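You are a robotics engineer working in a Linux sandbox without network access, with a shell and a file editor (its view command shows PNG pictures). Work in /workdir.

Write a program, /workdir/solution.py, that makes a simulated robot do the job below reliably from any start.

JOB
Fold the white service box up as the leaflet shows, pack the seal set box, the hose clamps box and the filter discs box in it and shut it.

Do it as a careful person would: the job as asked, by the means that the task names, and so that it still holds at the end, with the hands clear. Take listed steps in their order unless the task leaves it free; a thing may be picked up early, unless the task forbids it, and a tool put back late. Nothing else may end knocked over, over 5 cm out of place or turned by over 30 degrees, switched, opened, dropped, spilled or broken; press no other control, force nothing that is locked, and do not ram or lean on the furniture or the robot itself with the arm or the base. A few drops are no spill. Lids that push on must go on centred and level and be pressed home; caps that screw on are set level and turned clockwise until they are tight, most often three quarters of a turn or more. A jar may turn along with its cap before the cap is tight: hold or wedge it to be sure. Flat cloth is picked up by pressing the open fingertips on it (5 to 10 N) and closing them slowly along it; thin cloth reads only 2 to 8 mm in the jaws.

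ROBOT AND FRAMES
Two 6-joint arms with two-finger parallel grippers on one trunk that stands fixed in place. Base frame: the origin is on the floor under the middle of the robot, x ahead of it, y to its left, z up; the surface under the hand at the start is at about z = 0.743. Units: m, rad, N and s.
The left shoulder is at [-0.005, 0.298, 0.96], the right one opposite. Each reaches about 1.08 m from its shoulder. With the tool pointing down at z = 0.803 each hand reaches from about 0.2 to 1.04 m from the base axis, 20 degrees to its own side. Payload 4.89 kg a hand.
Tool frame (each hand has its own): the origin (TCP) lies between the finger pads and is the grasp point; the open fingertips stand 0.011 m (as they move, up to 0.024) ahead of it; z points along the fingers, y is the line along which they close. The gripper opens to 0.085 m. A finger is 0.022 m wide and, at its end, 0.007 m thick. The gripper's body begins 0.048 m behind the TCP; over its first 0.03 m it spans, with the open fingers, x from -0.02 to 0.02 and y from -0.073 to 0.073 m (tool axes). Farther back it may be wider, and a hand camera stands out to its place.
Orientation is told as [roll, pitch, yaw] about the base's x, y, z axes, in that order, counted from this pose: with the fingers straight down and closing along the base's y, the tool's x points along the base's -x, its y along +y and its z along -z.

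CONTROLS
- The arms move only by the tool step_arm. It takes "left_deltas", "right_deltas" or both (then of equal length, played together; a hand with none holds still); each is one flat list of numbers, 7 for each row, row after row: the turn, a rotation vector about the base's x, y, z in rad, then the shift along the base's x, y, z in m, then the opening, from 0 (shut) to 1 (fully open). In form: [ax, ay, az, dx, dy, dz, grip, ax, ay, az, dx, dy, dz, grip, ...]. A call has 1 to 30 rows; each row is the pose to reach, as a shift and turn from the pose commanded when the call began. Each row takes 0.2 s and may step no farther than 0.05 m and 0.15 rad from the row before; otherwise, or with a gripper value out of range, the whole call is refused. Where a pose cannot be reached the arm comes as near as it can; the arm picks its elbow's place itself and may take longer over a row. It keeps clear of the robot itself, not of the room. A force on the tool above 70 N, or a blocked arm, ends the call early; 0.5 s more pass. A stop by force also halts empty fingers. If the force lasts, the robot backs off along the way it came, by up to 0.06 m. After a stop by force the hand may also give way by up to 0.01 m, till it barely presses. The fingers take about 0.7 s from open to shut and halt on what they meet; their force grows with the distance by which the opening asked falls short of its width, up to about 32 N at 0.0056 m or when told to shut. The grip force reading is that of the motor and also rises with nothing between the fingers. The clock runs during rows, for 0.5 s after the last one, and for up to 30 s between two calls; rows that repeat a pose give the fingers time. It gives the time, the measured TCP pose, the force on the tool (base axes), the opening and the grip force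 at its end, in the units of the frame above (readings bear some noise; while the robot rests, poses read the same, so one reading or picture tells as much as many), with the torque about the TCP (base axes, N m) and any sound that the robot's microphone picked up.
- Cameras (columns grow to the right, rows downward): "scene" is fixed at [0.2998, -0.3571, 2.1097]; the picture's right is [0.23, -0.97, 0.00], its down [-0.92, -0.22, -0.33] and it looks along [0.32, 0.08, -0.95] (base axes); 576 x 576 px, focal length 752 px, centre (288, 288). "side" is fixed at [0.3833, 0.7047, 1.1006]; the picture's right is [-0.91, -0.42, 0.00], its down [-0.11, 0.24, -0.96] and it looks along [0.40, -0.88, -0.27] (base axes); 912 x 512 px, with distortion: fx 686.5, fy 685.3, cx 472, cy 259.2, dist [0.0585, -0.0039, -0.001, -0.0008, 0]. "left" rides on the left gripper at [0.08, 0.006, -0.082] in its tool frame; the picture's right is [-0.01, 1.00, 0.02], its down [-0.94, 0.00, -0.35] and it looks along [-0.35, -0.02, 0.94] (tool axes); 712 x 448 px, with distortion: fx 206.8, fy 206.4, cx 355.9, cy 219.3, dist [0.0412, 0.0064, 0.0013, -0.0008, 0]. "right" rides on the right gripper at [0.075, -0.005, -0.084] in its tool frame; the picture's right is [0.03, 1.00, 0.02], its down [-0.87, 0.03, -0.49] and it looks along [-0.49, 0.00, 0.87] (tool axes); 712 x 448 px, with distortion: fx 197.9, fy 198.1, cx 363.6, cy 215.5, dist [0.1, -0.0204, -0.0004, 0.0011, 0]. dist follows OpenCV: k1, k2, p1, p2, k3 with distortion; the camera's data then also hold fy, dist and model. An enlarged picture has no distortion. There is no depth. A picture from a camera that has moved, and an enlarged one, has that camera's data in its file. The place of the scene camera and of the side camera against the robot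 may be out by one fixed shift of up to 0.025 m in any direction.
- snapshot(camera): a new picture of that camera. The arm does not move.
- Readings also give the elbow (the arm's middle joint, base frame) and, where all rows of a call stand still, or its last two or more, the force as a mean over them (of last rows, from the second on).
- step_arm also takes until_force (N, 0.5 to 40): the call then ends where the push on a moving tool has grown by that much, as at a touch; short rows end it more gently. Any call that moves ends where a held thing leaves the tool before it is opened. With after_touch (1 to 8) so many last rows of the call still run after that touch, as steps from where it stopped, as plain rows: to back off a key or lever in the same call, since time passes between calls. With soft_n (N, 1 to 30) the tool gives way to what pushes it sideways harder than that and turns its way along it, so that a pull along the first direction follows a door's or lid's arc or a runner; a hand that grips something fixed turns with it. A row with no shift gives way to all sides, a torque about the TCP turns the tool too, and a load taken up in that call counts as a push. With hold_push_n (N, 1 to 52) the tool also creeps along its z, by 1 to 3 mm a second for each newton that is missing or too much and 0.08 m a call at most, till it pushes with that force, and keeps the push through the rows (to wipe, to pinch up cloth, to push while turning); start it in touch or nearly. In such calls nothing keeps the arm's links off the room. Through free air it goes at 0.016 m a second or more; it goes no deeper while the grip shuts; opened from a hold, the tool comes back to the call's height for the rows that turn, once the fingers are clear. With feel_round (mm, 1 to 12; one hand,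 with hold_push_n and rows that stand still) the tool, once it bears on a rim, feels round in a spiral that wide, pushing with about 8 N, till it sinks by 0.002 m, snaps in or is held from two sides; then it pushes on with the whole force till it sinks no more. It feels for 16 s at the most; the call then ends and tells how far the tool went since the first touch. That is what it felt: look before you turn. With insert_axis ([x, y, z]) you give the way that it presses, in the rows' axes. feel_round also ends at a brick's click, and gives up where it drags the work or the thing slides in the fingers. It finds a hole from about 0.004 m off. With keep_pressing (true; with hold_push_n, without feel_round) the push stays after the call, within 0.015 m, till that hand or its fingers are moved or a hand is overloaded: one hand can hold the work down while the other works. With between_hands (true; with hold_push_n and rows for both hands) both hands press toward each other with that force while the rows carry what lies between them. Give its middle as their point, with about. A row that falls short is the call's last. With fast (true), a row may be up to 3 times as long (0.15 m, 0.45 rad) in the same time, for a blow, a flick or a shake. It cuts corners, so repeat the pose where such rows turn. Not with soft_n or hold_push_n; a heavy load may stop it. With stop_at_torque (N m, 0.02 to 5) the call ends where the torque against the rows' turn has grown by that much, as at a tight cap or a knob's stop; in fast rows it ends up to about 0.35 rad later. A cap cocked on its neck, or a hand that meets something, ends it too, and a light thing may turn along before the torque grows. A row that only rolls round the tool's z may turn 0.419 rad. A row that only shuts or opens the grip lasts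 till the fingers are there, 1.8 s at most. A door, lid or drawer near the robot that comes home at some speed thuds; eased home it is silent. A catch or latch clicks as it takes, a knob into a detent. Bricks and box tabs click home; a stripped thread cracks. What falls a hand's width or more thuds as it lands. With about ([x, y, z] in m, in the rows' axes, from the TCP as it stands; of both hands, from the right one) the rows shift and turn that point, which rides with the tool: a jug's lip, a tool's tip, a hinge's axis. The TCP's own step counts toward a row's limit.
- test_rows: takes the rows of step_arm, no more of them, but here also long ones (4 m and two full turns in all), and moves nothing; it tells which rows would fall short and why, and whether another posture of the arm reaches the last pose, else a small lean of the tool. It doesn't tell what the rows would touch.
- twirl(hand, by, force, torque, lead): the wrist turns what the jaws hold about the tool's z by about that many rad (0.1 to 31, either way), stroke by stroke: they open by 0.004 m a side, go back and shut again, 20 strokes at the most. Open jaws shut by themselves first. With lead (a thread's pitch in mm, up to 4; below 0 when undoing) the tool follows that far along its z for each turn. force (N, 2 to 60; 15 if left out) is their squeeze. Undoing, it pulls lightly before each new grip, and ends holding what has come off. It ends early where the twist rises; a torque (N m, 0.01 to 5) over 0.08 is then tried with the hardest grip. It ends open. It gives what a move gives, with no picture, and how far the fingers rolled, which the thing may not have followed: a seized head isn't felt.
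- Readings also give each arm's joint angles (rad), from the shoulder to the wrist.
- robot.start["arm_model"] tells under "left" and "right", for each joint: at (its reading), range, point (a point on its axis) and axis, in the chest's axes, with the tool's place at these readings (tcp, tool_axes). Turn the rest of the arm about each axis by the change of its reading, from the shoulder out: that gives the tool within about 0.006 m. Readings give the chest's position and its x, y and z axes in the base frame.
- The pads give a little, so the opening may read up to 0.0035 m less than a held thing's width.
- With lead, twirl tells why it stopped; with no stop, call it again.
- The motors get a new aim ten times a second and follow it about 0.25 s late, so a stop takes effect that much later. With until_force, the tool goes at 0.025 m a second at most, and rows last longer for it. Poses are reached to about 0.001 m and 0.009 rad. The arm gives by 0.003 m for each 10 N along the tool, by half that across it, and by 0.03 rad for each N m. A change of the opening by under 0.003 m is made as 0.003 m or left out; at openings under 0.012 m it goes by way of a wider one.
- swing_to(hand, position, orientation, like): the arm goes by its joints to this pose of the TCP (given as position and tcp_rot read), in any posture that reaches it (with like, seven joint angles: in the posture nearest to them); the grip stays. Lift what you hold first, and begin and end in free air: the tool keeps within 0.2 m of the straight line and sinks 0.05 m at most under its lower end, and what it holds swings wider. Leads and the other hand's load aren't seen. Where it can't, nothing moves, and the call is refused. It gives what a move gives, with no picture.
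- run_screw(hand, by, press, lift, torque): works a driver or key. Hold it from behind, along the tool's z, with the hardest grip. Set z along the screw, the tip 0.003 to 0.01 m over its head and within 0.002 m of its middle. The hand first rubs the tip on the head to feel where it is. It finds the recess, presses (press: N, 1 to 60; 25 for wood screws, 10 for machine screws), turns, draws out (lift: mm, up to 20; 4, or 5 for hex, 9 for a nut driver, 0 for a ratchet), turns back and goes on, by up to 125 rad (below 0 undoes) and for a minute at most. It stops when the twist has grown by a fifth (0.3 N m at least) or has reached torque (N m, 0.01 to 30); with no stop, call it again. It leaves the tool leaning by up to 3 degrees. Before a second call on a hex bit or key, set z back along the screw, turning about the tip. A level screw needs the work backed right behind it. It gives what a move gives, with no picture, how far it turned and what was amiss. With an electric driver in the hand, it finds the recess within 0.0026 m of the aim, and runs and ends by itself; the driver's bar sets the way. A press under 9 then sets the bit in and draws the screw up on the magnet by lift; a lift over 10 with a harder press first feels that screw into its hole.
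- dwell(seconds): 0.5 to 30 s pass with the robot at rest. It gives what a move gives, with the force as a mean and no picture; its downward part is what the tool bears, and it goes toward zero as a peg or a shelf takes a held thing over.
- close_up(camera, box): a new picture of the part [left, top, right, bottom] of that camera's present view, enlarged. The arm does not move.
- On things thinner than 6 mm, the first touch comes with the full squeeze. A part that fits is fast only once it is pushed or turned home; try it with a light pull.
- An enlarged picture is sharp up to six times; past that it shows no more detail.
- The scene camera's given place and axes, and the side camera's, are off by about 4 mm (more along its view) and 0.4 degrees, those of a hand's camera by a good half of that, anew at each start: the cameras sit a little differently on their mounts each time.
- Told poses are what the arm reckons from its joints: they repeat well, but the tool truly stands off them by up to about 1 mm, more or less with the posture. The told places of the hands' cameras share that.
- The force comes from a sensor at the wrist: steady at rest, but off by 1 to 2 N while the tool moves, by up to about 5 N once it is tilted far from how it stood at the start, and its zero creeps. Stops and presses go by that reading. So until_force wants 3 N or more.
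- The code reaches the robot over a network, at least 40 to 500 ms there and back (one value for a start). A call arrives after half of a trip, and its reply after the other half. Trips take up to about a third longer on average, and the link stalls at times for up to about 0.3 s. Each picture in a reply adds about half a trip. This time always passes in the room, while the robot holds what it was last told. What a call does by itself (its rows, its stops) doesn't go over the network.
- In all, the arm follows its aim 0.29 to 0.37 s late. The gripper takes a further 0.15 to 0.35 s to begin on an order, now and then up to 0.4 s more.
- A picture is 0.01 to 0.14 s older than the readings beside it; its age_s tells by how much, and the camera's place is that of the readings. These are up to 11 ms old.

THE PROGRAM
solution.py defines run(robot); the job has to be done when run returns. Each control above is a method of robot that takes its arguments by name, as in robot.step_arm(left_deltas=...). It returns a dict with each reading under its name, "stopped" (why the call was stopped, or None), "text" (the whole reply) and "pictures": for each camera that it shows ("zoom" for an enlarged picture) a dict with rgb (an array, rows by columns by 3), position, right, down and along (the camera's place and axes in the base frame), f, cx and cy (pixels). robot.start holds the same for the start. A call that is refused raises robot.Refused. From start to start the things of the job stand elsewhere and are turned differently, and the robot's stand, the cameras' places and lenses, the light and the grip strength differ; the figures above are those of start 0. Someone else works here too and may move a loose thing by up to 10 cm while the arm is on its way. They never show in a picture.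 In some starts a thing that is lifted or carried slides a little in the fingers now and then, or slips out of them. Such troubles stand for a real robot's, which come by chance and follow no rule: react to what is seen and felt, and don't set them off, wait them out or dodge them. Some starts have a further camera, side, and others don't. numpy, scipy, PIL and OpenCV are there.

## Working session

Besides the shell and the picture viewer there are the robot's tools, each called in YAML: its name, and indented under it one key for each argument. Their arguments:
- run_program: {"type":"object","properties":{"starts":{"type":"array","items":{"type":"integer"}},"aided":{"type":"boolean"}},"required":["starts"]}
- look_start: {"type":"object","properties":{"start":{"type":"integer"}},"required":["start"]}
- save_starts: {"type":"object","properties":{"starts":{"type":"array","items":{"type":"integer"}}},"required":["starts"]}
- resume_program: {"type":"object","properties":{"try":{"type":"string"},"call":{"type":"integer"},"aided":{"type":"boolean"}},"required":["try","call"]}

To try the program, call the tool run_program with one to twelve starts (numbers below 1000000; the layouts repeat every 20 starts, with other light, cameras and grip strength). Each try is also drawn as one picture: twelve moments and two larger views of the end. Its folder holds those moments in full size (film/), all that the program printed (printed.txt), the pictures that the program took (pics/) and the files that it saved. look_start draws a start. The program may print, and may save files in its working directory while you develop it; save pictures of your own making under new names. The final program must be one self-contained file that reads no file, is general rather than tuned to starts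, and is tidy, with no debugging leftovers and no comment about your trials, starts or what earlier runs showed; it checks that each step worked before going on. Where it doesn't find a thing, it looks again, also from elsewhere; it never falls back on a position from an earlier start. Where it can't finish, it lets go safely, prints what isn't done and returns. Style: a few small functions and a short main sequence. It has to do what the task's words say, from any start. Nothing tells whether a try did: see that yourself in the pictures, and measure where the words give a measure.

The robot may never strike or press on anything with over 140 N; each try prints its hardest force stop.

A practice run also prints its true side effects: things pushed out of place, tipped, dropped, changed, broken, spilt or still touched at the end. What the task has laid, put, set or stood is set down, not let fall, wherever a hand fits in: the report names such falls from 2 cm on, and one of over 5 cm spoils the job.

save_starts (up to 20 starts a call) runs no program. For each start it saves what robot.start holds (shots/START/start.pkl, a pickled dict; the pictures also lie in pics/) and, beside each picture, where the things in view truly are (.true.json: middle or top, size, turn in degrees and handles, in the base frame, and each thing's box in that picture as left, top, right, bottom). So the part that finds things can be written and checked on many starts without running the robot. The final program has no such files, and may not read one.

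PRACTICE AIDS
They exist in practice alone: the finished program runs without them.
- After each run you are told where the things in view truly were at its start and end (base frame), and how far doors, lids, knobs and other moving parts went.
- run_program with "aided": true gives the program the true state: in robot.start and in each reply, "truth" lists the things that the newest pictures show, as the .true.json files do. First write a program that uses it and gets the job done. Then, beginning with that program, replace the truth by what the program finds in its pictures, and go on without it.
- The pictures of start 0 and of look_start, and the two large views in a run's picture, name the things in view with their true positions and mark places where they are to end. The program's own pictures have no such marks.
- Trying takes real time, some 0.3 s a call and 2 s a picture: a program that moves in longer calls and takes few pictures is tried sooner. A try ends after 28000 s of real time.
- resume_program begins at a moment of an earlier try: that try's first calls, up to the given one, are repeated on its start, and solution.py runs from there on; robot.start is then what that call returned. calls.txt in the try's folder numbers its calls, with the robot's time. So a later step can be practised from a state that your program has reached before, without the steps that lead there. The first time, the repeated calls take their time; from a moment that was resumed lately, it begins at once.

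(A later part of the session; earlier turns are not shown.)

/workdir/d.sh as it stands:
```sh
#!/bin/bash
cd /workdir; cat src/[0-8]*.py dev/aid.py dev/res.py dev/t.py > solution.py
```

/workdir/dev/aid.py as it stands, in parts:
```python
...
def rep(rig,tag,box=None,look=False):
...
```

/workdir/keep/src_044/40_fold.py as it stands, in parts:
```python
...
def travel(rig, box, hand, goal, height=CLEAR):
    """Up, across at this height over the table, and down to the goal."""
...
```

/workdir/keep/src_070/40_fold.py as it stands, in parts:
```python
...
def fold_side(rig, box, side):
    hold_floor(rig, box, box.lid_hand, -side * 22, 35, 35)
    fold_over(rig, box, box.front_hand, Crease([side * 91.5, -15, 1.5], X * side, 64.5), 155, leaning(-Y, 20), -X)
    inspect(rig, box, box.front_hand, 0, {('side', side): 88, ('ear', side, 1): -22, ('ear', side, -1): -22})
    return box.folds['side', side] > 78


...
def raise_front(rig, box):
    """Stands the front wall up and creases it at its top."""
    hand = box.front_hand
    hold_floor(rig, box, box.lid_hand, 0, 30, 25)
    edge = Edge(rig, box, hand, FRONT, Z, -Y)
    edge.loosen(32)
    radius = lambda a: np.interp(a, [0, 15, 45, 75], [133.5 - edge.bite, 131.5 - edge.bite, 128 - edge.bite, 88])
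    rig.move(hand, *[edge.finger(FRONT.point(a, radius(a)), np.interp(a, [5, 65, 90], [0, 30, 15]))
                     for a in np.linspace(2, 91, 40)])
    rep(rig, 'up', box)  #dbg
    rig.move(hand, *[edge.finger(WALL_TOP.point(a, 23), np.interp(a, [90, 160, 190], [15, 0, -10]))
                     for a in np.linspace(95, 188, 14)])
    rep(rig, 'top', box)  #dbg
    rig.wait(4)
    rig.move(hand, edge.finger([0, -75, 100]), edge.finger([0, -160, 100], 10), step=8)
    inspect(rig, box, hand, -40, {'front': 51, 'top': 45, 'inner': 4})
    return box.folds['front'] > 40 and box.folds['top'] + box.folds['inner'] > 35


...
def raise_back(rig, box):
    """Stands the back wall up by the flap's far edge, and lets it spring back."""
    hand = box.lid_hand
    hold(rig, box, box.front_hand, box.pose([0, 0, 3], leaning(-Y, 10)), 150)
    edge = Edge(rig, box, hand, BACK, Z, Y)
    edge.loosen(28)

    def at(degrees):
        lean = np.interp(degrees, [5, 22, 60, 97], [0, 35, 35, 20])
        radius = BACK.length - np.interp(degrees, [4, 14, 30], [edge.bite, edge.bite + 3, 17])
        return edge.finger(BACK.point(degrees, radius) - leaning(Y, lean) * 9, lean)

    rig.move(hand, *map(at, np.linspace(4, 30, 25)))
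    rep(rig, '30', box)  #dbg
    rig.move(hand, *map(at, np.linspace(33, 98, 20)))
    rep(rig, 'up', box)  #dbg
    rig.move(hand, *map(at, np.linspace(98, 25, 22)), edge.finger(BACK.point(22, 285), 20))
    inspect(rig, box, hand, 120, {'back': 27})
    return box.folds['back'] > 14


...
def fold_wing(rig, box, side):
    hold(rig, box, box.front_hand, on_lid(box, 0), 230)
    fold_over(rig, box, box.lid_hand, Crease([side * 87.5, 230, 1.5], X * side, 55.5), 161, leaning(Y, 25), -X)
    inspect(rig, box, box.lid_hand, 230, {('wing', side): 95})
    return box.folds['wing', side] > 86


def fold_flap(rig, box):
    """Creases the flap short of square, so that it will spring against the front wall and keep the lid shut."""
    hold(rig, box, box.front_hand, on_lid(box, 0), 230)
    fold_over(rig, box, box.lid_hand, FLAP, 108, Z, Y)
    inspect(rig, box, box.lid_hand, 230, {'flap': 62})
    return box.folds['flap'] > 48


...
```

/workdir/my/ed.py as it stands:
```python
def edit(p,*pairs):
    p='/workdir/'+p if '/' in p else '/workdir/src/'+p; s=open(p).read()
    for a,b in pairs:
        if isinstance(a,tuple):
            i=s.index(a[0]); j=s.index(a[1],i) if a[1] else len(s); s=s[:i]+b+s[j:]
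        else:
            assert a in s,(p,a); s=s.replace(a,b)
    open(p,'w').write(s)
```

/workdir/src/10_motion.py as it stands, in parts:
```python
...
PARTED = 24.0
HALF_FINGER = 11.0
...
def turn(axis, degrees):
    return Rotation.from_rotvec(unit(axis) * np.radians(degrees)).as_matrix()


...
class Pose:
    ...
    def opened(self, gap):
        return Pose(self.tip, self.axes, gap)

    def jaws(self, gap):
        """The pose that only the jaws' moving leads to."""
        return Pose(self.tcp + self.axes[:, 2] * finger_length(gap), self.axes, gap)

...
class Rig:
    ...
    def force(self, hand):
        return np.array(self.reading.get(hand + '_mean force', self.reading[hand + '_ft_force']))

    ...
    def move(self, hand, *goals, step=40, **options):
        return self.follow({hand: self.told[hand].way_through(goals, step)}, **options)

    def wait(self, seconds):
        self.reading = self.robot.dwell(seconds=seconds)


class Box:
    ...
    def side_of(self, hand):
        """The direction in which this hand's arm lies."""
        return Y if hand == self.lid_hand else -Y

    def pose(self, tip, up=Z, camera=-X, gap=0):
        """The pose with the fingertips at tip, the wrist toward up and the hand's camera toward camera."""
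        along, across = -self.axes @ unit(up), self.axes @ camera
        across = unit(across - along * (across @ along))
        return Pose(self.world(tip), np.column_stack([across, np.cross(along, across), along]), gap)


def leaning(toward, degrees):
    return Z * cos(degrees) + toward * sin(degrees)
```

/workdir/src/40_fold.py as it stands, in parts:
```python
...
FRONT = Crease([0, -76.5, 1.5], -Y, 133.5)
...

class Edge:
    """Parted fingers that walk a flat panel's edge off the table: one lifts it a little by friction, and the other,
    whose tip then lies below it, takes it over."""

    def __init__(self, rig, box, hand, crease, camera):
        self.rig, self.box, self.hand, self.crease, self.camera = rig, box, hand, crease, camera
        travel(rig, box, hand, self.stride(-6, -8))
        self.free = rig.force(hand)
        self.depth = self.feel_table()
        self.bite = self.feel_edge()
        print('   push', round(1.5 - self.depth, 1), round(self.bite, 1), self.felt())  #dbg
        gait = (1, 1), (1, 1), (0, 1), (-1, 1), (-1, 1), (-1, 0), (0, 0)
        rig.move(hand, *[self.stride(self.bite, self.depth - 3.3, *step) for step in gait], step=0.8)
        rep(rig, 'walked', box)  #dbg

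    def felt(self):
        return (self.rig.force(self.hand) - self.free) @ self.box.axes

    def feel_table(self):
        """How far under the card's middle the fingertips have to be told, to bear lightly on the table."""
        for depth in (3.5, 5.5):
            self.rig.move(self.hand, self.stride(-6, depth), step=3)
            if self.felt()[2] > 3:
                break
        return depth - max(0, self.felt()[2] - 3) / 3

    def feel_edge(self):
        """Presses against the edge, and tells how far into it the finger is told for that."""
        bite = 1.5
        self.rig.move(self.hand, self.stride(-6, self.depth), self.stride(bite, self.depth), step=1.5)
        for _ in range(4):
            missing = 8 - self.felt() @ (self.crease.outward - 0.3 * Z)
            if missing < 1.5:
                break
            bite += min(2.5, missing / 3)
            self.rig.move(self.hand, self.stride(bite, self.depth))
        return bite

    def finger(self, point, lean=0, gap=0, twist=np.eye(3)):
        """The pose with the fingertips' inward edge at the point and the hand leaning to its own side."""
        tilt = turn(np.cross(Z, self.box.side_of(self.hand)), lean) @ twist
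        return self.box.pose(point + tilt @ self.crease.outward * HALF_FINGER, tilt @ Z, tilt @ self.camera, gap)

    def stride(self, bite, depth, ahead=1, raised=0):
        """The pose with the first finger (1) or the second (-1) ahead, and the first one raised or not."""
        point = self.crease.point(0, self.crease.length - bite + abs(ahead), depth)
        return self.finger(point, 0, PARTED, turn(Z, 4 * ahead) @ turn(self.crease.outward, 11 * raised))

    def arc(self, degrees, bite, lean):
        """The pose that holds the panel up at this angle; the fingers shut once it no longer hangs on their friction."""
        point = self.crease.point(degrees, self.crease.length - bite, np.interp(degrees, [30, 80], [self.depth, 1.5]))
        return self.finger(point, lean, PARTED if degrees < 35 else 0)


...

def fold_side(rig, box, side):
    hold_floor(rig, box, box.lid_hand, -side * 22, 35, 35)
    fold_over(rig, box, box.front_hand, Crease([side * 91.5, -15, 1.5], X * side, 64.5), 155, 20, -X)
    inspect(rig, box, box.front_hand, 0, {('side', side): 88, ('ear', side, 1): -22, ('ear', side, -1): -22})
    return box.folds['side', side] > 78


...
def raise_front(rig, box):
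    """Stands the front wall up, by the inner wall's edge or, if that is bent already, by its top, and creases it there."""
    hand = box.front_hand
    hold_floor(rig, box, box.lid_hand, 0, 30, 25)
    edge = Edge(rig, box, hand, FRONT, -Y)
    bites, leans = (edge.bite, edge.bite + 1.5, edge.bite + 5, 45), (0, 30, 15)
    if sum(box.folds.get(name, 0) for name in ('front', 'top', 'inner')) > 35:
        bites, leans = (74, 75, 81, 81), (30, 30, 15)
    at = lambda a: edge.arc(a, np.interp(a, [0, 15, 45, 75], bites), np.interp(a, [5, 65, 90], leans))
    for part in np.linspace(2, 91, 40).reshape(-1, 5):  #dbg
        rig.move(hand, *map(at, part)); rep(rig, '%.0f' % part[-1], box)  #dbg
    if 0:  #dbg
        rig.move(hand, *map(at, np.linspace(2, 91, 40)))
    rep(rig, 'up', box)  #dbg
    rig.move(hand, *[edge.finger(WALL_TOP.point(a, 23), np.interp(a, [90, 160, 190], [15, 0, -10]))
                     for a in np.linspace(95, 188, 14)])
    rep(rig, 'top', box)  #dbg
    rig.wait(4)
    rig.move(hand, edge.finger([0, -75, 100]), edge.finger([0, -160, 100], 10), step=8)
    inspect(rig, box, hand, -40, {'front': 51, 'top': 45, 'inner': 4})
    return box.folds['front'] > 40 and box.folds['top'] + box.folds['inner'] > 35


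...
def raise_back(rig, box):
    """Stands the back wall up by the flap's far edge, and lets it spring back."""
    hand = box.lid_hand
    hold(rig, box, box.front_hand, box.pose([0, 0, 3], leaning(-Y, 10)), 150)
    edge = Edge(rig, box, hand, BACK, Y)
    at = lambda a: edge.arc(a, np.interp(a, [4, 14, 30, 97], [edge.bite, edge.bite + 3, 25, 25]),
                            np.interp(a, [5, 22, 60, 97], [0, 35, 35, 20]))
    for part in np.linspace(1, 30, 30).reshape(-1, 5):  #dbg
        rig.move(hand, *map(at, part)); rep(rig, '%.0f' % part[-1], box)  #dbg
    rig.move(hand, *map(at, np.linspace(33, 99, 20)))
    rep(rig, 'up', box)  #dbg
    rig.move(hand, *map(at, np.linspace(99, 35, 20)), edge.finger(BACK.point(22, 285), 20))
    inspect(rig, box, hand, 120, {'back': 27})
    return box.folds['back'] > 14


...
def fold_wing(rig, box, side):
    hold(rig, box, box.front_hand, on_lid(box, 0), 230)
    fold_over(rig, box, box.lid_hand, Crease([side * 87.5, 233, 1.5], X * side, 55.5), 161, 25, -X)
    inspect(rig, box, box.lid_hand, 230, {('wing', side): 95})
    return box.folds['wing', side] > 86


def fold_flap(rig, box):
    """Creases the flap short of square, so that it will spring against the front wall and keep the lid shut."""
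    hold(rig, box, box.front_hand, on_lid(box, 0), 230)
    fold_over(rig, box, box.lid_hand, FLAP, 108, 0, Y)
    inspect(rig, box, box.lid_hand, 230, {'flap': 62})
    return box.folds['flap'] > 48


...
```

run_program:
  starts: [41,48]
  aided: true

```text
start 41: the program ran to its end; ended at 399 s after 122 calls; force stops 0; side effects: none; picture: runs/076_start41/film.png
truly, at the start (base frame, m): white service box middle [0.452, -0.092, 0.741], turned -25.0 degrees; seal set box middle [0.629, -0.43, 0.748], turned -105.0 degrees; white service box inside top [0.453, -0.091, 0.742], turned -25.0 degrees; hose clamps box middle [0.481, -0.509, 0.748], turned -125.0 degrees; filter discs box middle [0.547, -0.635, 0.749], turned 88.0 degrees; white service box right back ear middle [0.608, -0.052, 0.741], turned to 0.0 degrees (shut 90.0, open 0.0); white service box back wall middle [0.498, 0.007, 0.741], turned to -0.0 degrees (shut 90.0, open 0.0); white service box right side middle [0.564, -0.145, 0.741], turned to -0.0 degrees (shut 90.0, open 0.0); white service box right lid wing middle [0.645, 0.056, 0.741], turned to 0.0 degrees (shut 90.0, open 0.0); white service box lid middle [0.543, 0.101, 0.741], turned to -0.0 degrees (shut 90.0, open 0.0); white service box left back ear middle [0.384, 0.053, 0.741], turned to 0.0 degrees (shut 90.0, open 0.0); white service box right front ear middle [0.52, -0.238, 0.741], turned to -0.0 degrees (shut 90.0, open 0.0); white service box front wall middle [0.405, -0.191, 0.741], turned to -0.0 degrees (shut 90.0, open 0.0); leaflet middle [0.818, 0.126, 0.872], turned -88.0 degrees; white service box left side middle [0.34, -0.039, 0.741], turned to -0.0 degrees (shut 90.0, open 0.0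); white service box left lid wing middle [0.443, 0.151, 0.741], turned to 0.0 degrees (shut 90.0, open 0.0)
truly, at the end (base frame, m): white service box middle [0.406, -0.063, 0.741], turned -15.0 degrees; seal set box middle [0.629, -0.43, 0.748], turned -105.0 degrees; white service box inside top [0.406, -0.061, 0.742], turned -15.0 degrees; hose clamps box middle [0.481, -0.509, 0.748], turned -125.0 degrees; filter discs box middle [0.547, -0.635, 0.749], turned 88.0 degrees; white service box right front ear middle [0.485, -0.191, 0.768], turned to -0.0 degrees (shut 90.0, open 0.0); white service box right side middle [0.512, -0.092, 0.768], turned to 56.2 degrees (shut 90.0, open 0.0); white service box right back ear middle [0.539, 0.007, 0.768], turned to -0.0 degrees (shut 90.0, open 0.0); white service box front wall middle [0.377, -0.168, 0.741], turned to 0.0 degrees (shut 90.0, open 0.0); white service box back wall middle [0.435, 0.042, 0.741], turned to -0.0 degrees (shut 90.0, open 0.0); white service box wall top middle [0.368, -0.203, 0.741], turned to -0.0 degrees (shut 90.0, open 0.0); white service box inner wall middle [0.358, -0.237, 0.741], turned to 0.0 degrees (shut 90.0, open 0.0); white service box left side middle [0.286, -0.03, 0.741], turned to 0.0 degrees (shut 90.0, open 0.0); white service box left back ear middle [0.313, 0.069, 0.741], turned to 0.0 degrees (shut 90.0, open 0.0); white service box lid middle [0.462, 0.143, 0.741], turned to -0.0 degrees (shut 90.0, open 0.0); white service box left front ear middle [0.259, -0.129, 0.741], turned to 0.0 degrees (shut 90.0, open 0.0)
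truly, parts that move: white service box right back ear turns from 90 (shut) to 0 (open) degrees: 0 at the start, 0 to 0 on the way, -0 at the end; white service box back wall turns from 90 (shut) to 0 (open) degrees: -0 at the start, -0 to -0 on the way, -0 at the end; white service box right side turns from 90 (shut) to 0 (open) degrees: -0 at the start, -0 to 96.3 on the way, 56.2 at the end; white service box right lid wing turns from 90 (shut) to 0 (open) degrees: 0 at the start, 0 to 0 on the way, 0 at the end; white service box lid turns from 90 (shut) to 0 (open) degrees: -0 at the start, -0 to -0 on the way, -0 at the end; white service box left back ear turns from 90 (shut) to 0 (open) degrees: 0 at the start, 0 to 0.1 on the way, 0 at the end; white service box right front ear turns from 90 (shut) to 0 (open) degrees: -0 at the start, -0 to -0 on the way, -0 at the end; white service box front wall turns from 90 (shut) to 0 (open) degrees: -0 at the start, -0 to -0 on the way, 0 at the end

start 48: the program ran to its end; ended at 1461 s after 575 calls; force stops 0; side effects: none; picture: runs/076_start48/film.png
truly, at the start (base frame, m): white service box middle [0.539, 0.133, 0.749], turned -5.0 degrees; seal set box middle [0.786, -0.253, 0.756], turned -58.0 degrees; white service box inside top [0.539, 0.135, 0.75], turned -5.0 degrees; hose clamps box middle [0.549, -0.241, 0.756], turned -34.0 degrees; filter discs box middle [0.758, -0.083, 0.756], turned 95.0 degrees; white service box back wall middle [0.549, 0.242, 0.749], turned to -0.0 degrees (shut 90.0, open 0.0); white service box right back ear middle [0.672, 0.224, 0.749], turned to 0.0 degrees (shut 90.0, open 0.0); white service box right side middle [0.663, 0.122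, 0.749], turned to -0.0 degrees (shut 90.0, open 0.0); white service box lid middle [0.558, 0.346, 0.749], turned to -0.0 degrees (shut 90.0, open 0.0); white service box left back ear middle [0.425, 0.247, 0.749], turned to 0.0 degrees (shut 90.0, open 0.0); white service box left side middle [0.415, 0.145, 0.749], turned to -0.0 degrees (shut 90.0, open 0.0); white service box right lid wing middle [0.67, 0.339, 0.749], turned to 0.0 degrees (shut 90.0, open 0.0); white service box inner wall middle [0.523, -0.046, 0.749], turned to -0.0 degrees (shut 90.0, open 0.0); white service box front wall middle [0.529, 0.025, 0.749], turned to -0.0 degrees (shut 90.0, open 0.0); white service box left lid wing middle [0.448, 0.359, 0.749], turned to 0.0 degrees (shut 90.0, open 0.0); white service box right front ear middle [0.653, 0.02, 0.749], turned to -0.0 degrees (shut 90.0, open 0.0)
truly, at the end (base frame, m): white service box middle [0.597, 0.156, 0.749], turned 13.0 degrees; seal set box middle [0.548, 0.147, 0.759], turned 103.0 degrees; white service box inside top [0.597, 0.158, 0.75], turned 13.0 degrees; hose clamps box middle [0.616, 0.195, 0.759], turned 13.0 degrees; filter discs box middle [0.625, 0.137, 0.759], turned -77.0 degrees; white service box lid middle [0.596, 0.163, 0.811], turned to 94.2 degrees (shut 90.0, open 0.0); white service box back wall middle [0.58, 0.232, 0.781], turned to 88.3 degrees (shut 90.0, open 0.0); white service box left back ear middle [0.52, 0.213, 0.781], turned to 90.1 degrees (shut 90.0, open 0.0); white service box right back ear middle [0.641, 0.241, 0.781], turned to 91.0 degrees (shut 90.0, open 0.0); white service box left lid wing middle [0.513, 0.141, 0.786], turned to 93.8 degrees (shut 90.0, open 0.0); white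 service box right lid wing middle [0.679, 0.18, 0.786], turned to 94.7 degrees (shut 90.0, open 0.0); white service box wall top middle [0.614, 0.085, 0.814], turned to 89.4 degrees (shut 90.0, open 0.0); white service box left side middle [0.508, 0.136, 0.781], turned to 89.7 degrees (shut 90.0, open 0.0); white service box right side middle [0.686, 0.177, 0.781], turned to 90.3 degrees (shut 90.0, open 0.0); white service box lid flap middle [0.612, 0.093, 0.78], turned to 85.7 degrees (shut 90.0, open 0.0); white service box inner wall middle [0.613, 0.089, 0.782], turned to 89.9 degrees (shut 90.0, open 0.0)
truly, parts that move: white service box back wall turns from 90 (shut) to 0 (open) degrees: -0 at the start, -0 to 90.5 on the way, 88.3 at the end; white service box right back ear turns from 90 (shut) to 0 (open) degrees: 0 at the start, -46 to 160.9 on the way, 91 at the end; white service box right side turns from 90 (shut) to 0 (open) degrees: -0 at the start, -0 to 151.6 on the way, 90.3 at the end; white service box lid turns from 90 (shut) to 0 (open) degrees: -0 at the start, -0 to 94.2 on the way, 94.2 at the end; white service box left back ear turns from 90 (shut) to 0 (open) degrees: 0 at the start, -26 to 159.8 on the way, 90.1 at the end; white service box left side turns from 90 (shut) to 0 (open) degrees: -0 at the start, -0 to 146 on the way, 89.7 at the end; white service box right lid wing turns from 90 (shut) to 0 (open) degrees: 0 at the start, 0 to 161.1 on the way, 94.7 at the end; white service box inner wall turns from 90 (shut) to 0 (open) degrees: -0 at the start, -0 to 109.8 on the way, 89.9 at the end
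```

```bash
cd /workdir && grep -v '^ *$' runs/076_start41/printed.txt | cut -c1-170 | sed -n 7,40p; echo; grep -E "push|walked|\] [0-9]+ t=|\] end [0-9]*\.|\] up|\] top|try to|!" runs/076_start48/printed.txt | sed 's/B=(\[[^]]*\],/B/' | cut -c1-140
```

```text
[25] slid t=67 FL [-0.  -0.9  3.7] FR [ 0.3 -0.3  0.4] B=([0.462, -0.076, 0.741], -5.0, 0)
[29] look fit 0.93 moved [4.3 2.3] err [-0.1  0. ] -0.1
[36] look fit 0.90 moved [ 0.2 -0.2] err [-0.  -0.1] 0.0
   push -2.7 2.8 [9.5 1.  1.6]
[42] walked t=103 FL [-1.3 -0.1 32.8] FR [ 7.7 -0.7  0. ] sR=7
[43] 20 t=106 FL [-1.4  0.8 32.6] FR [ 7.4 -1.7 -1.2] sR=22 B=([0.462, -0.076, 0.741], -6.0, 0)
[44] 58 t=108 FL [-1.6  0.3 32.7] FR [4.2 1.  0.6] sR=60 B=([0.461, -0.076, 0.741], -6.0, 0)
   ! 45 stopped in row 13 (right hand): the held thing left the tool; the commanded pose is now the measured one
[46] end 0.0 t=114 FL [0.9 1.  1.8] FR [ 2.4 -0.8  4.8] sR=79 B=([0.407, -0.063, 0.741], -15.0, 0)
[50] look fit 0.20 moved [ 4.4 -0. ] err [61.1  3. ] 9.4 side1 108/56 ear11 -0/0 ear1-1 14/-0
[52] look fit 0.27 moved [-0.8  1.1] err [55.8  3.3] 11.3 side1 107/56 ear11 -26/0 ear1-1 12/-0
[54] look fit 0.21 moved [ 5.  -0.1] err [61.7  3.1] 9.5 side1 107/56 ear11 -0/0 ear1-1 15/-0
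[56] look fit 0.19 moved [2.6 1.1] err [59.1  3.9] 10.3 side1 105/56 ear11 -3/0 ear1-1 14/-0
[58] look fit 0.19 moved [4.7 1.9] err [61.1  5. ] 9.5 side1 107/56 ear11 -10/0 ear1-1 14/-0
The try to raise a side wall broke off: the box was lost from sight.
[63] look fit 0.16 moved [-1.8  4.2] err [54.   6.2] 11.8
[65] look fit 0.18 moved [-1.7  4. ] err [53.9  5.9] 11.7
[67] look fit 0.18 moved [-1.2  4.6] err [54.3  6.6] 11.7
[69] look fit 0.18 moved [-0.8  4.1] err [54.7  6.1] 11.8
[71] look fit 0.18 moved [-1.1  3.7] err [54.5  5.6] 11.8
The try to raise a side wall broke off: the box was lost from sight.
   push -1.4 10.1 [ 2.7 -0.7  3.4]
[79] walked t=228 FL [-0.8 -0.1 28. ] FR [0.4 0.  0. ] sR=56 B=([0.408, -0.063, 0.741], -15.0, 0)
[80] 20 t=231 FL [-0.5  0.1 27.2] FR [ 1.  -0.7 -0.2] 
[81] 58 t=233 FL [-0.7 -0.1 27.5] FR [ 0.7 -0.4 -0.3] 
[82] end 0.0 t=238 FL [-0.6  0.1 27.1] FR [3.1 1.1 5.5] sR=78
[86] look fit 0.18 moved [4.4 0.2] err [60.2  3.1] 9.6 side1 107/56 ear11 -9/0 ear1-1 15/-0
[88] look fit 0.29 moved [-1.3  3.2] err [54.1  5.1] 11.6 side1 105/56 ear11 -11/0 ear1-1 12/-0
[90] look fit 0.20 moved [4.7 1.2] err [60.4  4. ] 9.8 side1 107/56 ear11 -21/0 ear1-1 16/-0
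[92] look fit 0.24 moved [-0.7  4.3] err [54.5  6.2] 11.7 side1 100/56 ear11 -17/0 ear1-1 10/-0
[94] look fit 0.17 moved [5.2 0.8] err [61.   3.7] 9.6 side1 107/56 ear11 -7/0 ear1-1 15/-0
The try to raise a side wall broke off: the box was lost from sight.
   push -1.1 11.2 [ 1.4 -0.5  1.8]
[102] walked t=316 FL [ 0.5 -0.2 27.3] FR [ 0.1 -0.8  0.4] sR=56

   push -1.5 2.9 [10.1  0.7  3.3]
[41] walked t=109 FL [-6.5 -1.4 30.7] FR [ 6.1 -2.   0.4] sR=6 B 10.0, 0)
[42] 20 t=112 FL [-6.6 -0.6 30.8] FR [ 7.8 -0.9 -0.6] sR=23
   ! 43 stopped in row 9 (right hand): the held thing left the tool; the commanded pose is now the measured one
[43] 58 t=115 FL [-4.4 -0.7  3.8] FR [ 2.5 -0.4 -0.2] sR=55 B 7.0, 0)
[44] end 0.0 t=120 FL [-4.1 -0.9  3.9] FR [3.7 0.6 8.3] sR=87 B 0.0, 0)
The try to raise a side wall did not work.
   push -2.6 10.0 [ 2.6 -0.1  3.9]
[67] walked t=184 FL [-4.2 -4.2 28.8] FR [-0.  -0.5  0.5] sR=49 B 0.0, 0)
[68] 20 t=187 FL [-4.5 -3.7 28.8] FR [-0.5 -0.4 -0.2] 
[69] 58 t=190 FL [-4.7 -3.9 28.5] FR [1.1 0.5 0. ] sR=66
[70] end 0.0 t=195 FL [-4.9 -3.8 29. ] FR [11.5  0.3 12.6] sR=147 efR=-25 ebR=-25
   push -4.0 4.2 [-8.3 -1.   0.8]
[88] walked t=237 FL [-1.2 -2.9 31.6] FR [-4.7  1.3 -1.4] sL=8 sR=88 efR=-22 ebR=-22
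[89] 20 t=240 FL [-0.8 -3.2 31.4] FR [-4.6  1.2 -1.7] sL=22
[90] 58 t=242 FL [ 2.1 -5.7 30.6] FR [-7.4  2.4  4.7] sL=54 B 3.0, 0)
   ! 91 stopped in row 4 (right hand): the held thing left the tool; the commanded pose is now the measured one
[92] end 0.0 t=248 FL [-0.7 -1.9  3.7] FR [-1.9 -1.1  2. ] sL=68 sR=87 B 13.0, 0)
The try to raise a side wall did not work.
   push -1.2 11.2 [-2.3  0.1  3.2]
[114] walked t=304 FL [-4.5 -2.2 29. ] FR [-0.5  0.   0.7] sL=37
[115] 20 t=307 FL [-4.5 -2.5 28.8] FR [-0.9 -0.4 -0.3] sL=42
[116] 58 t=310 FL [-3.7 -2.  28.3] FR [-2.2 -0.4 -0.4] sL=64
   ! 117 stopped in row 12 (right hand): the held thing left the tool; the commanded pose is now the measured one
[118] end 0.0 t=316 FL [-1.9 -0.5  2.9] FR [-6.2 -1.4 14. ] sL=144 efL=-17 ebL=-17 B 15.0, 0)
   push -0.9 1.5 [-2.1 -9.2  4.5]
[176] walked t=514 FL [-4.8  0.7 30.6] FR [-0.3 -8.8  0.4] sL=86 ebL=93 fw=2 wt=1 iw=1 B 14.0, 0)
[177] 11 t=516 FL [-4.2  0.8 30.4] FR [-1.6 -6.2  0.4] fw=6 wt=6 iw=6
[178] 23 t=517 FL [-3.7  1.2 30.6] FR [ 0.5 -2.6  0.3] fw=14 wt=10 iw=9
[179] 34 t=519 FL [-3.8  0.8 30.9] FR [-0.  -2.2  0.2] fw=25 wt=11 iw=10
[180] 45 t=522 FL [-3.7  1.  30.1] FR [ 1.  -2.8  0.7] fw=35 wt=12 iw=11
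[181] 57 t=524 FL [-3.4  0.6 30.6] FR [-0.  -2.5  1.1] fw=50 wt=9 iw=8
[182] 68 t=526 FL [-3.3  0.7 30.6] FR [ 0.4 -2.3  1.2] fw=64 wt=6 iw=5
[183] 80 t=528 FL [-3.6  0.6 30.1] FR [ 0.6 -2.9  1.7] fw=77 wt=5 iw=4
[184] 91 t=530 FL [-3.4  0.5 30.5] FR [-1.  -1.9  0.9] fw=89 wt=4 iw=3
[184] up t=530 FL [-3.4  0.5 30.5] FR [-1.  -1.9  0.9] 
[185] top t=534 FL [-3.   1.  30.2] FR [-0.4 -1.3  7.9] sL=88 efL=98 efR=98 fw=91 wt=82 iw=10
   ! 187 stopped in row 9 (right hand): the held thing left the tool; the commanded pose is now the measured one
   ! 188 stopped in row 3 (right hand): the held thing left the tool; the commanded pose is now the measured one
[200] 250 t=572 FL [-4.5 -1.8 29.6] FR [-0.1  1.7  4.5] sL=90 sR=90 efL=92 efR=92 wt=98 iw=60
[201] 10 t=579 FL [-4.6 -3.5 29.6] FR [ 0.1  6.5 -3. ] efL=90 efR=90 wt=69 iw=108
   ! 206 heard: click, click
   push -1.5 2.5 [-1.1 10.   2.2]
[222] walked t=630 FL [-0.4  8.7  0.1] FR [-2.9 -3.9 29.7] B 14.0, 0)
[223] 5 t=632 FL [-0.7  5.2 -0.5] FR [-2.7 -3.7 29.3] bw=3
[224] 10 t=634 FL [0.4 4.2 0.8] FR [-3.2 -3.6 29.5] bw=5 flap=2
[225] 15 t=636 FL [-2.1  5.1  1.1] FR [-3.2 -3.9 29.7] bw=7 flap=3
[226] 20 t=638 FL [-2.1  4.9  2.2] FR [-2.8 -3.9 29.6] bw=2 flap=9
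[227] 25 t=640 FL [-3.   1.5  0.8] FR [-2.8 -3.6 29.4] bw=9 flap=6
[228] 30 t=642 FL [-3.3  1.3 -0.1] FR [-2.7 -3.4 29.4] bw=12 flap=5
[229] up t=647 FL [-1.6 -0.2  0.6] FR [-2.4 -3.  29.4] bw=79 flap=4
   ! 230 stopped in row 22 (left hand): the held thing left the tool; the commanded pose is now the measured one
   push -1.8 2.3 [9.6 0.7 2.4]
[247] walked t=694 FL [ 7.2 -1.5 -1.1] FR [-2.8 -1.3 31. ] ebL=92 ebR=93 bw=24 lid=4 wR=8 flap=1 B 14.0, 29)
[248] 20 t=697 FL [ 8.2 -2.   0.2] FR [-2.6 -0.7 30.8] wR=23
[249] 58 t=700 FL [ 6.6 -0.5  6.7] FR [-2.7 -0.4 30.6] wR=59
   ! 250 stopped in row 12 (left hand): the held thing left the tool; the commanded pose is now the measured one
[251] end 0.0 t=705 FL [-0.6 -1.1  3.4] FR [-0.5  0.3  3.4] wR=161
   push -1.1 4.5 [-9.9 -0.1  5.7]
[268] walked t=742 FL [-8.6  1.4 -0.5] FR [-1.8  0.1 30.4] wL=7 wR=95 B 15.0, 28)
[269] 20 t=745 FL [-12.1   1.6   0.1] FR [-1.2  0.2 30.4] wL=20
[270] 58 t=747 FL [-8.5 -1.9  8.8] FR [ 0.4  0.8 30. ] wL=59 B 14.0, 27)
   ! 271 stopped in row 8 (left hand): the held thing left the tool; the commanded pose is now the measured one
[272] end 0.0 t=754 FL [-3.3 -1.5  3.4] FR [ 1.6 -1.3  3.7] wL=159
   push -2.6 1.5 [-0.2  8.2  4.3]
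[287] walked t=790 FL [ 1.6  6.2 -0.4] FR [-1.8 -1.2 29.1] bw=23 wL=94 flap=6 B 14.0, 26)
[288] 20 t=793 FL [ 2.   6.4 -0.4] FR [-2.1 -0.7 29. ] flap=21
[289] 58 t=796 FL [-2.6  5.7  5.4] FR [-0.7 -2.5 29.2] flap=59 B 13.0, 26)
[290] end 0.0 t=800 FL [-1.   2.6  2. ] FR [-0.5 -2.3 28.7] flap=106
   ! 292 stopped in row 5 (left hand): the held thing left the tool; the commanded pose is now the measured one
[552] up t=1395 FL [-3.2 -0.2  2.5] FR [-2.6 -0.9 19.2] bw=85 lid=16 B 13.0, 0)
[554] 135 t=1402 FL [-2.7  0.1  5.5] FR [ 1.2 -2.3  4.1] bw=90 lid=42 flap=61 B 13.0, 0)
```

```bash
cd /workdir
cp keep/src_070/40_fold.py src/40_fold.py; cat > /tmp/e.py <<'E'
import sys; sys.path.insert(0,'my')
from ed import edit
edit('40_fold.py',
(('class Edge:','def fold_side'),'''class Edge:
    """Fingers that stand on the table and press against a flat panel's edge, to lift it."""

    def __init__(self, rig, box, hand, crease, camera):
        self.rig, self.box, self.hand, self.crease, self.camera = rig, box, hand, crease, camera
        travel(rig, box, hand, self.stride(-6, -8))
        self.free = rig.force(hand)
        self.depth = self.feel_table()
        self.bite = self.feel_edge()
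        print('   push', round(1.5 - self.depth, 1), round(self.bite, 1), self.felt())  #dbg

    def felt(self):
        return (self.rig.force(self.hand) - self.free) @ self.box.axes

    def feel_table(self):
        """Sets the fingertips down lightly, and tells how far under the card's middle they are told for that."""
        for depth in (3.5, 5.5):
            self.rig.move(self.hand, self.stride(-6, depth), step=3)
            if self.felt()[2] > 3:
                break
        return depth - max(0, self.felt()[2] - 3) / 3

    def feel_edge(self):
        """Presses a finger against the edge, and tells how far into the card it is told for that."""
        bite = 1.5
        self.rig.move(self.hand, self.stride(-6, self.depth), self.stride(bite, self.depth), step=1.5)
        for _ in range(4):
            missing = 8 - self.felt() @ (self.crease.outward - 0.3 * Z)
            if missing < 1.5:
                break
            bite += min(2.5, missing / 3)
            self.rig.move(self.hand, self.stride(bite, self.depth))
        return bite

    def finger(self, point, lean=0, twist=np.eye(3)):
        """The pose with the shut fingertips' inward edge at the point and the hand leaning to its own side."""
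        tilt = turn(np.cross(Z, self.box.side_of(self.hand)), lean) @ twist
        return self.box.pose(point + tilt @ self.crease.outward * HALF_FINGER, tilt @ Z, tilt @ self.camera)

    def stride(self, bite, depth, ahead=1, raised=0):
        """The pose with the first (1) or the second (-1) of the parted fingers ahead, and the first raised or not."""
        point = self.crease.point(0, self.crease.length - bite + abs(ahead), depth)
        return self.finger(point, 0, turn(Z, 4 * ahead) @ turn(self.crease.outward, 11 * raised)).opened(PARTED)

    def arc(self, degrees, lean=0):
        bite = np.interp(degrees, [0, 30, 80], [self.bite, self.bite + 2.5, 13])
        depth = np.interp(degrees, [30, 80], [self.depth, 1.5])
        return self.finger(self.crease.point(degrees, self.crease.length - bite, depth), lean)

    def loosen(self, degrees, lean=0):
        """Lifts the edge so far that it stays off the table, and brings the shut fingers back to it from below.

        The first finger raises it a little by friction; the second, whose tip then lies below it, takes it over.
        """
        rig, hand, crease = self.rig, self.hand, self.crease
        gait, low = ((1, 1), (1, 1), (0, 1), (-1, 1), (-1, 1), (-1, 0), (0, 0)), np.degrees(3.3 / crease.length)
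        rig.move(hand, *[self.stride(self.bite, self.depth - 3.3, *step) for step in gait], step=0.8)
        rep(rig, 'walked', self.box)  #dbg
        beyond = [self.finger(crease.point(a, crease.length + 8)) for a in (degrees, 3 * low)]
        rig.move(hand, *[pose.opened(PARTED) for pose in (*map(self.arc, np.linspace(low, degrees, 18)), *beyond)], step=12)
        rep(rig, 'first', self.box)  #dbg
        rig.move(hand, rig.told[hand].jaws(0))
        rig.move(hand, self.finger(crease.point(low, crease.length + 8), lean), self.arc(low, lean), step=2)


def fold_over(rig, box, hand, crease, angle, lean, camera):
    """Lifts a flat panel and bends it past its place, to which it springs back."""
    edge = Edge(rig, box, hand, crease, camera)
    edge.loosen(26, lean)
    rig.move(hand, *[edge.arc(a, lean) for a in np.linspace(6, angle, 30)])
    rep(rig, 'end', box)  #dbg
    rig.wait(5)
    rig.move(hand, *[edge.arc(a, lean) for a in np.linspace(angle, 55, 10)])


'''),
("155, leaning(-Y, 20), -X)","155, 20, -X)"),
("161, leaning(Y, 25), -X)","161, 25, -X)"),
("side * 87.5, 230, 1.5","side * 87.5, 232, 1.5"),
("FLAP, 108, Z, Y)","FLAP, 108, 0, Y)"),
("FRONT, Z, -Y)","FRONT, -Y)"),
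("BACK, Z, Y)","BACK, Y)"),
(('    radius = lambda a: np.interp(a, [0, 15',"    rep(rig, 'up', box)"),'''    radii, leans = (133.5 - edge.bite, 131.5 - edge.bite, 128 - edge.bite, 88), (0, 30, 15)
    if sum(box.folds.get(name, 0) for name in ('front', 'top', 'inner')) > 35:
        radii, leans = (59, 58, 52, 52), (30, 30, 15)
    for part in np.linspace(2, 91, 40).reshape(-1, 5):  #dbg
        rig.move(hand, *[edge.finger(FRONT.point(a, np.interp(a, [0, 15, 45, 75], radii)), np.interp(a, [5, 65, 90], leans)) for a in part]); rep(rig, '%.0f' % part[-1], box)  #dbg
    if 0:  #dbg
      rig.move(hand, *[edge.finger(FRONT.point(a, np.interp(a, [0, 15, 45, 75], radii)), np.interp(a, [5, 65, 90], leans))
                     for a in np.linspace(2, 91, 40)])
'''),
('Stands the front wall up and creases it at its top.','Stands the front wall up by the inner wall\'s edge, or by its own top if that is bent, and creases it there.'),
)
E
python3 /tmp/e.py; ./d.sh; cat my/off.py; sed -n 95,244p src/20_sight.py
```

```text
import sys,pickle,glob,json,time,types; sys.path.insert(0,'/workdir/my')
for f in sorted(glob.glob('/workdir/src/[0-9]*.py')): exec(compile(open(f).read(),f,'exec'))
from tr import truth
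import cam
np.set_printoptions(precision=1,suppress=True,linewidth=170)
def start(i):
    s=pickle.load(open(f'/workdir/shots/{i}/start.pkl','rb')); rig=Rig(types.SimpleNamespace(start=s))
    return rig,{c:View(rig,c,p) for c,p in s['pictures'].items()}
def tbox(i):
    b=truth(i)['B']; return Box(np.array(b['centre'])*1000-[0,0,1.5],b['yaw'])
def draw(view,box,k=2):
    im=cv2.resize(view.picture['rgb'][:,:,::-1],None,fx=k,fy=k,interpolation=cv2.INTER_CUBIC)
    p,a=edges_in_sight(view,box,box.folds); ok=np.isfinite(view.colours(p)[:,0]); u,v=view.pixels(p)
    for x,y,o in zip(u,v,ok): cv2.circle(im,(int((x+.5)*k),int((y+.5)*k)),1,(0,0,255) if o else (255,200,0),-1)
    return im
def tile(ims,cols,w,out='/workdir/my/a.png'):
    ims=[cv2.resize(m,(w,int(m.shape[0]*w/m.shape[1])),interpolation=cv2.INTER_AREA) for m in ims]; h=max(m.shape[0] for m in ims)
    ims=[np.pad(m,((0,h-m.shape[0]),(0,0),(0,0))) for m in ims]; ims+=[ims[0]*0]*(-len(ims)%cols)
    cv2.imwrite(out,np.vstack([np.hstack(ims[r:r+cols]) for r in range(0,len(ims),cols)]))
PIV={'B':(0,0),'B left side':(-91.5,0),'B right side':(91.5,0),'B front wall':(0,-76.5),'B back wall':(0,76.5),'B lid':(0,141.5),'B lid flap':(0,284),'B left lid wing':(-87.5,212.7),'B right lid wing':(87.5,212.7),'B wall top':(0,-141.7)}
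def tbox(i):
    T=truth(i); ks=[k for k in PIV if k in T]
    a=np.array([PIV[k] for k in ks],float); b=np.array([T[k].get('pivot',T[k]['centre']) for k in ks])*1000
    za=(a-a.mean(0))@[1,1j]; zb=(b-b.mean(0))[:,:2]@[1,1j]; h=np.degrees(np.angle(np.sum(zb*za.conj())))
    o=b.mean(0)-turn(Z,h)@[*a.mean(0),1.5]; o[2]=(o[2]+np.mean(T['B']['foot_top_z'])*1000-1.5)/2
    return Box(o,h)
import warnings; warnings.simplefilter('ignore')
def load(run):
    d=glob.glob(f'/workdir/runs/{run}')[0]; out=[]
    for e in pickle.load(open(d+'/log.pkl','rb')):
        rig=Rig(types.SimpleNamespace(start=e['reply'])); rig.trim={h:v.copy() for h,v in e['trim'].items()}
        if e['table']: rig.table=Box(*e['table'])
        (c,p),=e['reply']['pictures'].items(); v=View(rig,c,p); v.e=e; v.rig=rig; out.append(v)
    return out
def rect(v,G): return np.ascontiguousarray(np.nan_to_num(np.exp(v.colours(G))-12).clip(0,255).astype(np.uint8)[::-1,::-1,::-1])
def gray(w): return cv2.cvtColor(np.nan_to_num(w*255,nan=0).clip(0,255).astype(np.uint8)[::-1,::-1],cv2.COLOR_GRAY2BGR)


class View:
    """A picture with its camera, and the hands that stand in its way."""

    def __init__(self, rig, camera, picture):
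        self.camera, self.picture = camera, picture
        self.logs = np.log(cv2.GaussianBlur(picture['rgb'].astype(np.float32), (0, 0), 0.7) + 12)
        self.position = 1000 * np.array(picture['position'], float)
        self.axes = np.column_stack([picture[name] for name in ('right', 'down', 'along')])
        self.correct(rig.trim.get(camera, np.zeros(6)))
        spheres = [hand_spheres(rig.measured(hand), hand != camera) for hand in HANDS]
        self.middles, self.radii = (np.concatenate(part) for part in zip(*spheres))

    def correct(self, trim):
        """Shifts and turns the camera, in its own axes."""
        self.position = self.position + self.axes @ trim[:3]
        self.axes = self.axes @ Rotation.from_rotvec(trim[3:]).as_matrix()

    def pixels(self, points):
        picture, seen = self.picture, (points - self.position) @ self.axes
        x, y = np.moveaxis(seen[..., :2] / np.maximum(seen[..., 2:], 1), -1, 0)
        k1, k2, p1, p2, k3 = picture.get('dist', np.zeros(5))
        r = np.minimum(x * x + y * y, 4)
        bend = 1 + r * (k1 + r * (k2 + r * k3))
        x, y = x * bend + 2 * p1 * x * y + p2 * (r + 2 * x * x), y * bend + 2 * p2 * x * y + p1 * (r + 2 * y * y)
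        return (np.where(r < 4, picture['cx'] + picture['f'] * x - 0.5, -9),
                picture['cy'] + picture.get('fy', picture['f']) * y - 0.5)

    def colours(self, points):
        """The logarithms of red, green and blue at these places; not a number where they are out of sight."""
        columns, rows = self.pixels(points)
        colours = np.stack([ndimage.map_coordinates(self.logs[..., k], [rows, columns], order=1, cval=np.nan)
                            for k in range(3)], -1)
        rays, middles = points - self.position, self.middles - self.position
        lengths = np.linalg.norm(rays, axis=-1, keepdims=True)
        along = rays / lengths @ middles.T
        hidden = (along > 0) & (along < lengths + self.radii) & ((middles ** 2).sum(1) - along ** 2 < self.radii ** 2)
        colours[hidden.any(-1)] = np.nan
        return colours


def edges_in_sight(view, box, folds, names=PANELS):
    """Points on these panels' outlines that no panel hides, and the directions across them in the picture."""
    places, eye = folded(folds), box.local(view.position)
    eyes = {name: (eye - shift) @ axes for name, (axes, shift) in places.items()}
    points, across = [], []
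    for name in names:
        panel, (axes, shift) = PANELS[name], places[name]
        bends_away = panel.parent and (eyes[name][2] > 1.5) != (eyes[panel.parent][2] > 1.5)
        edge, normals = panel.outline(eyes[name], bends_away)
        points.append(edge @ axes.T + shift)
        across.append(normals @ axes.T)
    points, across = np.vstack(points), np.vstack(across)
    clear = np.ones(len(points), bool)
    for name, panel in PANELS.items():
        axes, shift = places[name]
        starts, end = (points - shift) @ axes, eyes[name]
        share = (1.5 - starts[:, 2]) / (end[2] - starts[:, 2] + 1e-9)
        clear &= ~((share > 0.002) & (share < 1) & panel.covers(starts + (end - starts) * share[:, None]))
    return box.world(points[clear]), across[clear] @ box.axes.T


def edge_strength(view, points, across, offsets):
    """How much darker or browner it gets across the edge points, at these offsets from them."""
    pixel = np.linalg.norm(points - view.position, axis=1)[:, None, None] / view.picture['f']
    places, half = points[:, None] + across[:, None] * offsets[:, None], across[:, None] * np.maximum(pixel * 1.2, 0.8)
    inside, outside = view.colours(places - half), view.colours(places + half)
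    pale, dull = np.exp(2.3 * inside @ PALENESS), np.exp(2.3 * outside @ PALENESS)
    return np.maximum((pale - dull) / np.fmax.reduce(pale, 1, keepdims=True) / 2.3, (inside - outside) @ GREYNESS * 0.7)


def edge_equations(view, box, reach):
    """For each edge point found in the picture: how the box's and the camera's moving shift it, and its offset."""
    points, across = edges_in_sight(view, box, box.folds)
    offsets = np.linspace(-reach, reach, 41)
    strength = edge_strength(view, points, across, offsets)
    seen = np.isfinite(strength).all(1)
    points, across, strength = points[seen], across[seen], strength[seen]
    best = np.argmax(strength * (1 - 0.3 * (offsets / reach) ** 2), axis=1)
    found = (strength.max(1) > 0.04) & (best > 0) & (best < 40)
    by_box = np.column_stack([across, np.cross(points - box.origin, across)[:, 2]])
    by_camera = -np.hstack([across @ view.axes, np.cross(points - view.position, across) @ view.axes])
    rows = np.hstack([by_box, *[by_camera * (view.camera == hand) for hand in HANDS]])
    return rows[found], offsets[best][found], len(points)


def align(rig, box, views, reaches=(10, 6, 3, 3), height=0.0, cameras=0.0):
    """Fits the box's place to the edges in the views; tells the share of the edge points in sight that agree."""
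    freedom = np.array([30, 30, height, 0.2, *np.tile(np.repeat([0.3, 0.0005], 3), 2) * cameras])
    moved = np.zeros(16)
    for reach in reaches:
        rows, offsets, counts = zip(*[edge_equations(view, box, reach) for view in views])
        rows, offsets, change = np.vstack(rows) * freedom, np.concatenate(offsets), np.zeros(16)
        for _ in range(8):
            weighted = rows.T / (1 + ((offsets - rows @ change) * 4 / reach) ** 2) ** 2
            change = np.linalg.solve(weighted @ rows + np.eye(16), weighted @ offsets - moved)
        moved, step = moved + change, change * freedom
        box.place(box.origin + step[:3], box.heading + np.degrees(step[3]))
        for hand, trim in zip(HANDS, step[4:].reshape(2, 6)):
            rig.trim[hand] = rig.trim[hand] + trim
            for view in views:
                view.correct(trim * (view.camera == hand))
    return np.sum(np.abs(offsets - rows @ change) < 1.5) / max(sum(counts), 40)


def family(name):
    """A panel and those that hang on it."""
    return [name, *[member for child, panel in PANELS.items() if panel.parent == name for member in family(child)]]


def agreement(view, box, folds, names):
    """How well the picture shows the edges of these panels where these folds put them, from 0 to 1."""
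    strength = edge_strength(view, *edges_in_sight(view, box, folds, names), np.array([-1.2, 0, 1.2]))
    strength = np.tanh(strength.clip(0).mean(1) / 0.1)
    return np.nansum(strength) / (np.isfinite(strength).sum() + 12)


def measure_fold(view, box, name, before):
    """The angle of a panel's crease that fits the picture best, about between its former and its expected one."""
    names, expected = [name] if name[0] == 'side' else family(name), box.folds[name]
    angles = np.arange(max(min(before, expected) - 20, -42 if name[0] == 'ear' else 0), max(before, expected) + 22, 2)
    fits = np.array([agreement(view, box, {**box.folds, name: angle}, names) for angle in angles])
    fits += 0.06 * np.exp(-((angles - expected) / 15) ** 2)
    near = np.abs(angles - angles[fits.argmax()]) < 7
    return np.average(angles[near], weights=(fits[near] - 0.8 * fits.max()).clip(0))


def level_grid(frame, xs, ys, z=0):
    return frame.world(np.stack(np.broadcast_arrays(xs[:, None], ys[None, :], z), -1))


def slopes_of(values):
    """The direction in which the values rise, nearly a unit long at any clear edge."""
    slopes = np.stack(np.gradient(ndimage.gaussian_filter(values, 0.8, radius=1)), -1)
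    return slopes / (np.linalg.norm(slopes, axis=-1, keepdims=True) + 0.045)


def likeliest_blank(view, level, cell=6):
    """The place at which the flat blank's outline matches the picture best."""
    xs, ys = np.arange(-100, 1320, cell), np.arange(-760, 760, cell)
    slopes = np.float32(np.nan_to_num(slopes_of(view.colours(level_grid(Box([0, 0, level], 0), xs, ys, 3)) @ PALENESS)))
    half, best = 354 // cell, (-np.inf,)
    for heading in range(-180, 180, 2):
        points, outward = (part @ turn(Z, heading).T for part in (OUTLINE, OUTWARD))
        pattern = np.zeros((2 * half + 1, 2 * half + 1, 2), np.float32)
        np.add.at(pattern, tuple(np.rint(points[:, :2] / cell + half).astype(int).T), -outward[:, :2])
        _, score, _, (column, row) = cv2.minMaxLoc(cv2.matchTemplate(slopes, pattern, cv2.TM_CCORR))
        best = max(best, (score, xs[row + half], ys[column + half], heading))
    return Box([*best[1:3], level], best[3])
```

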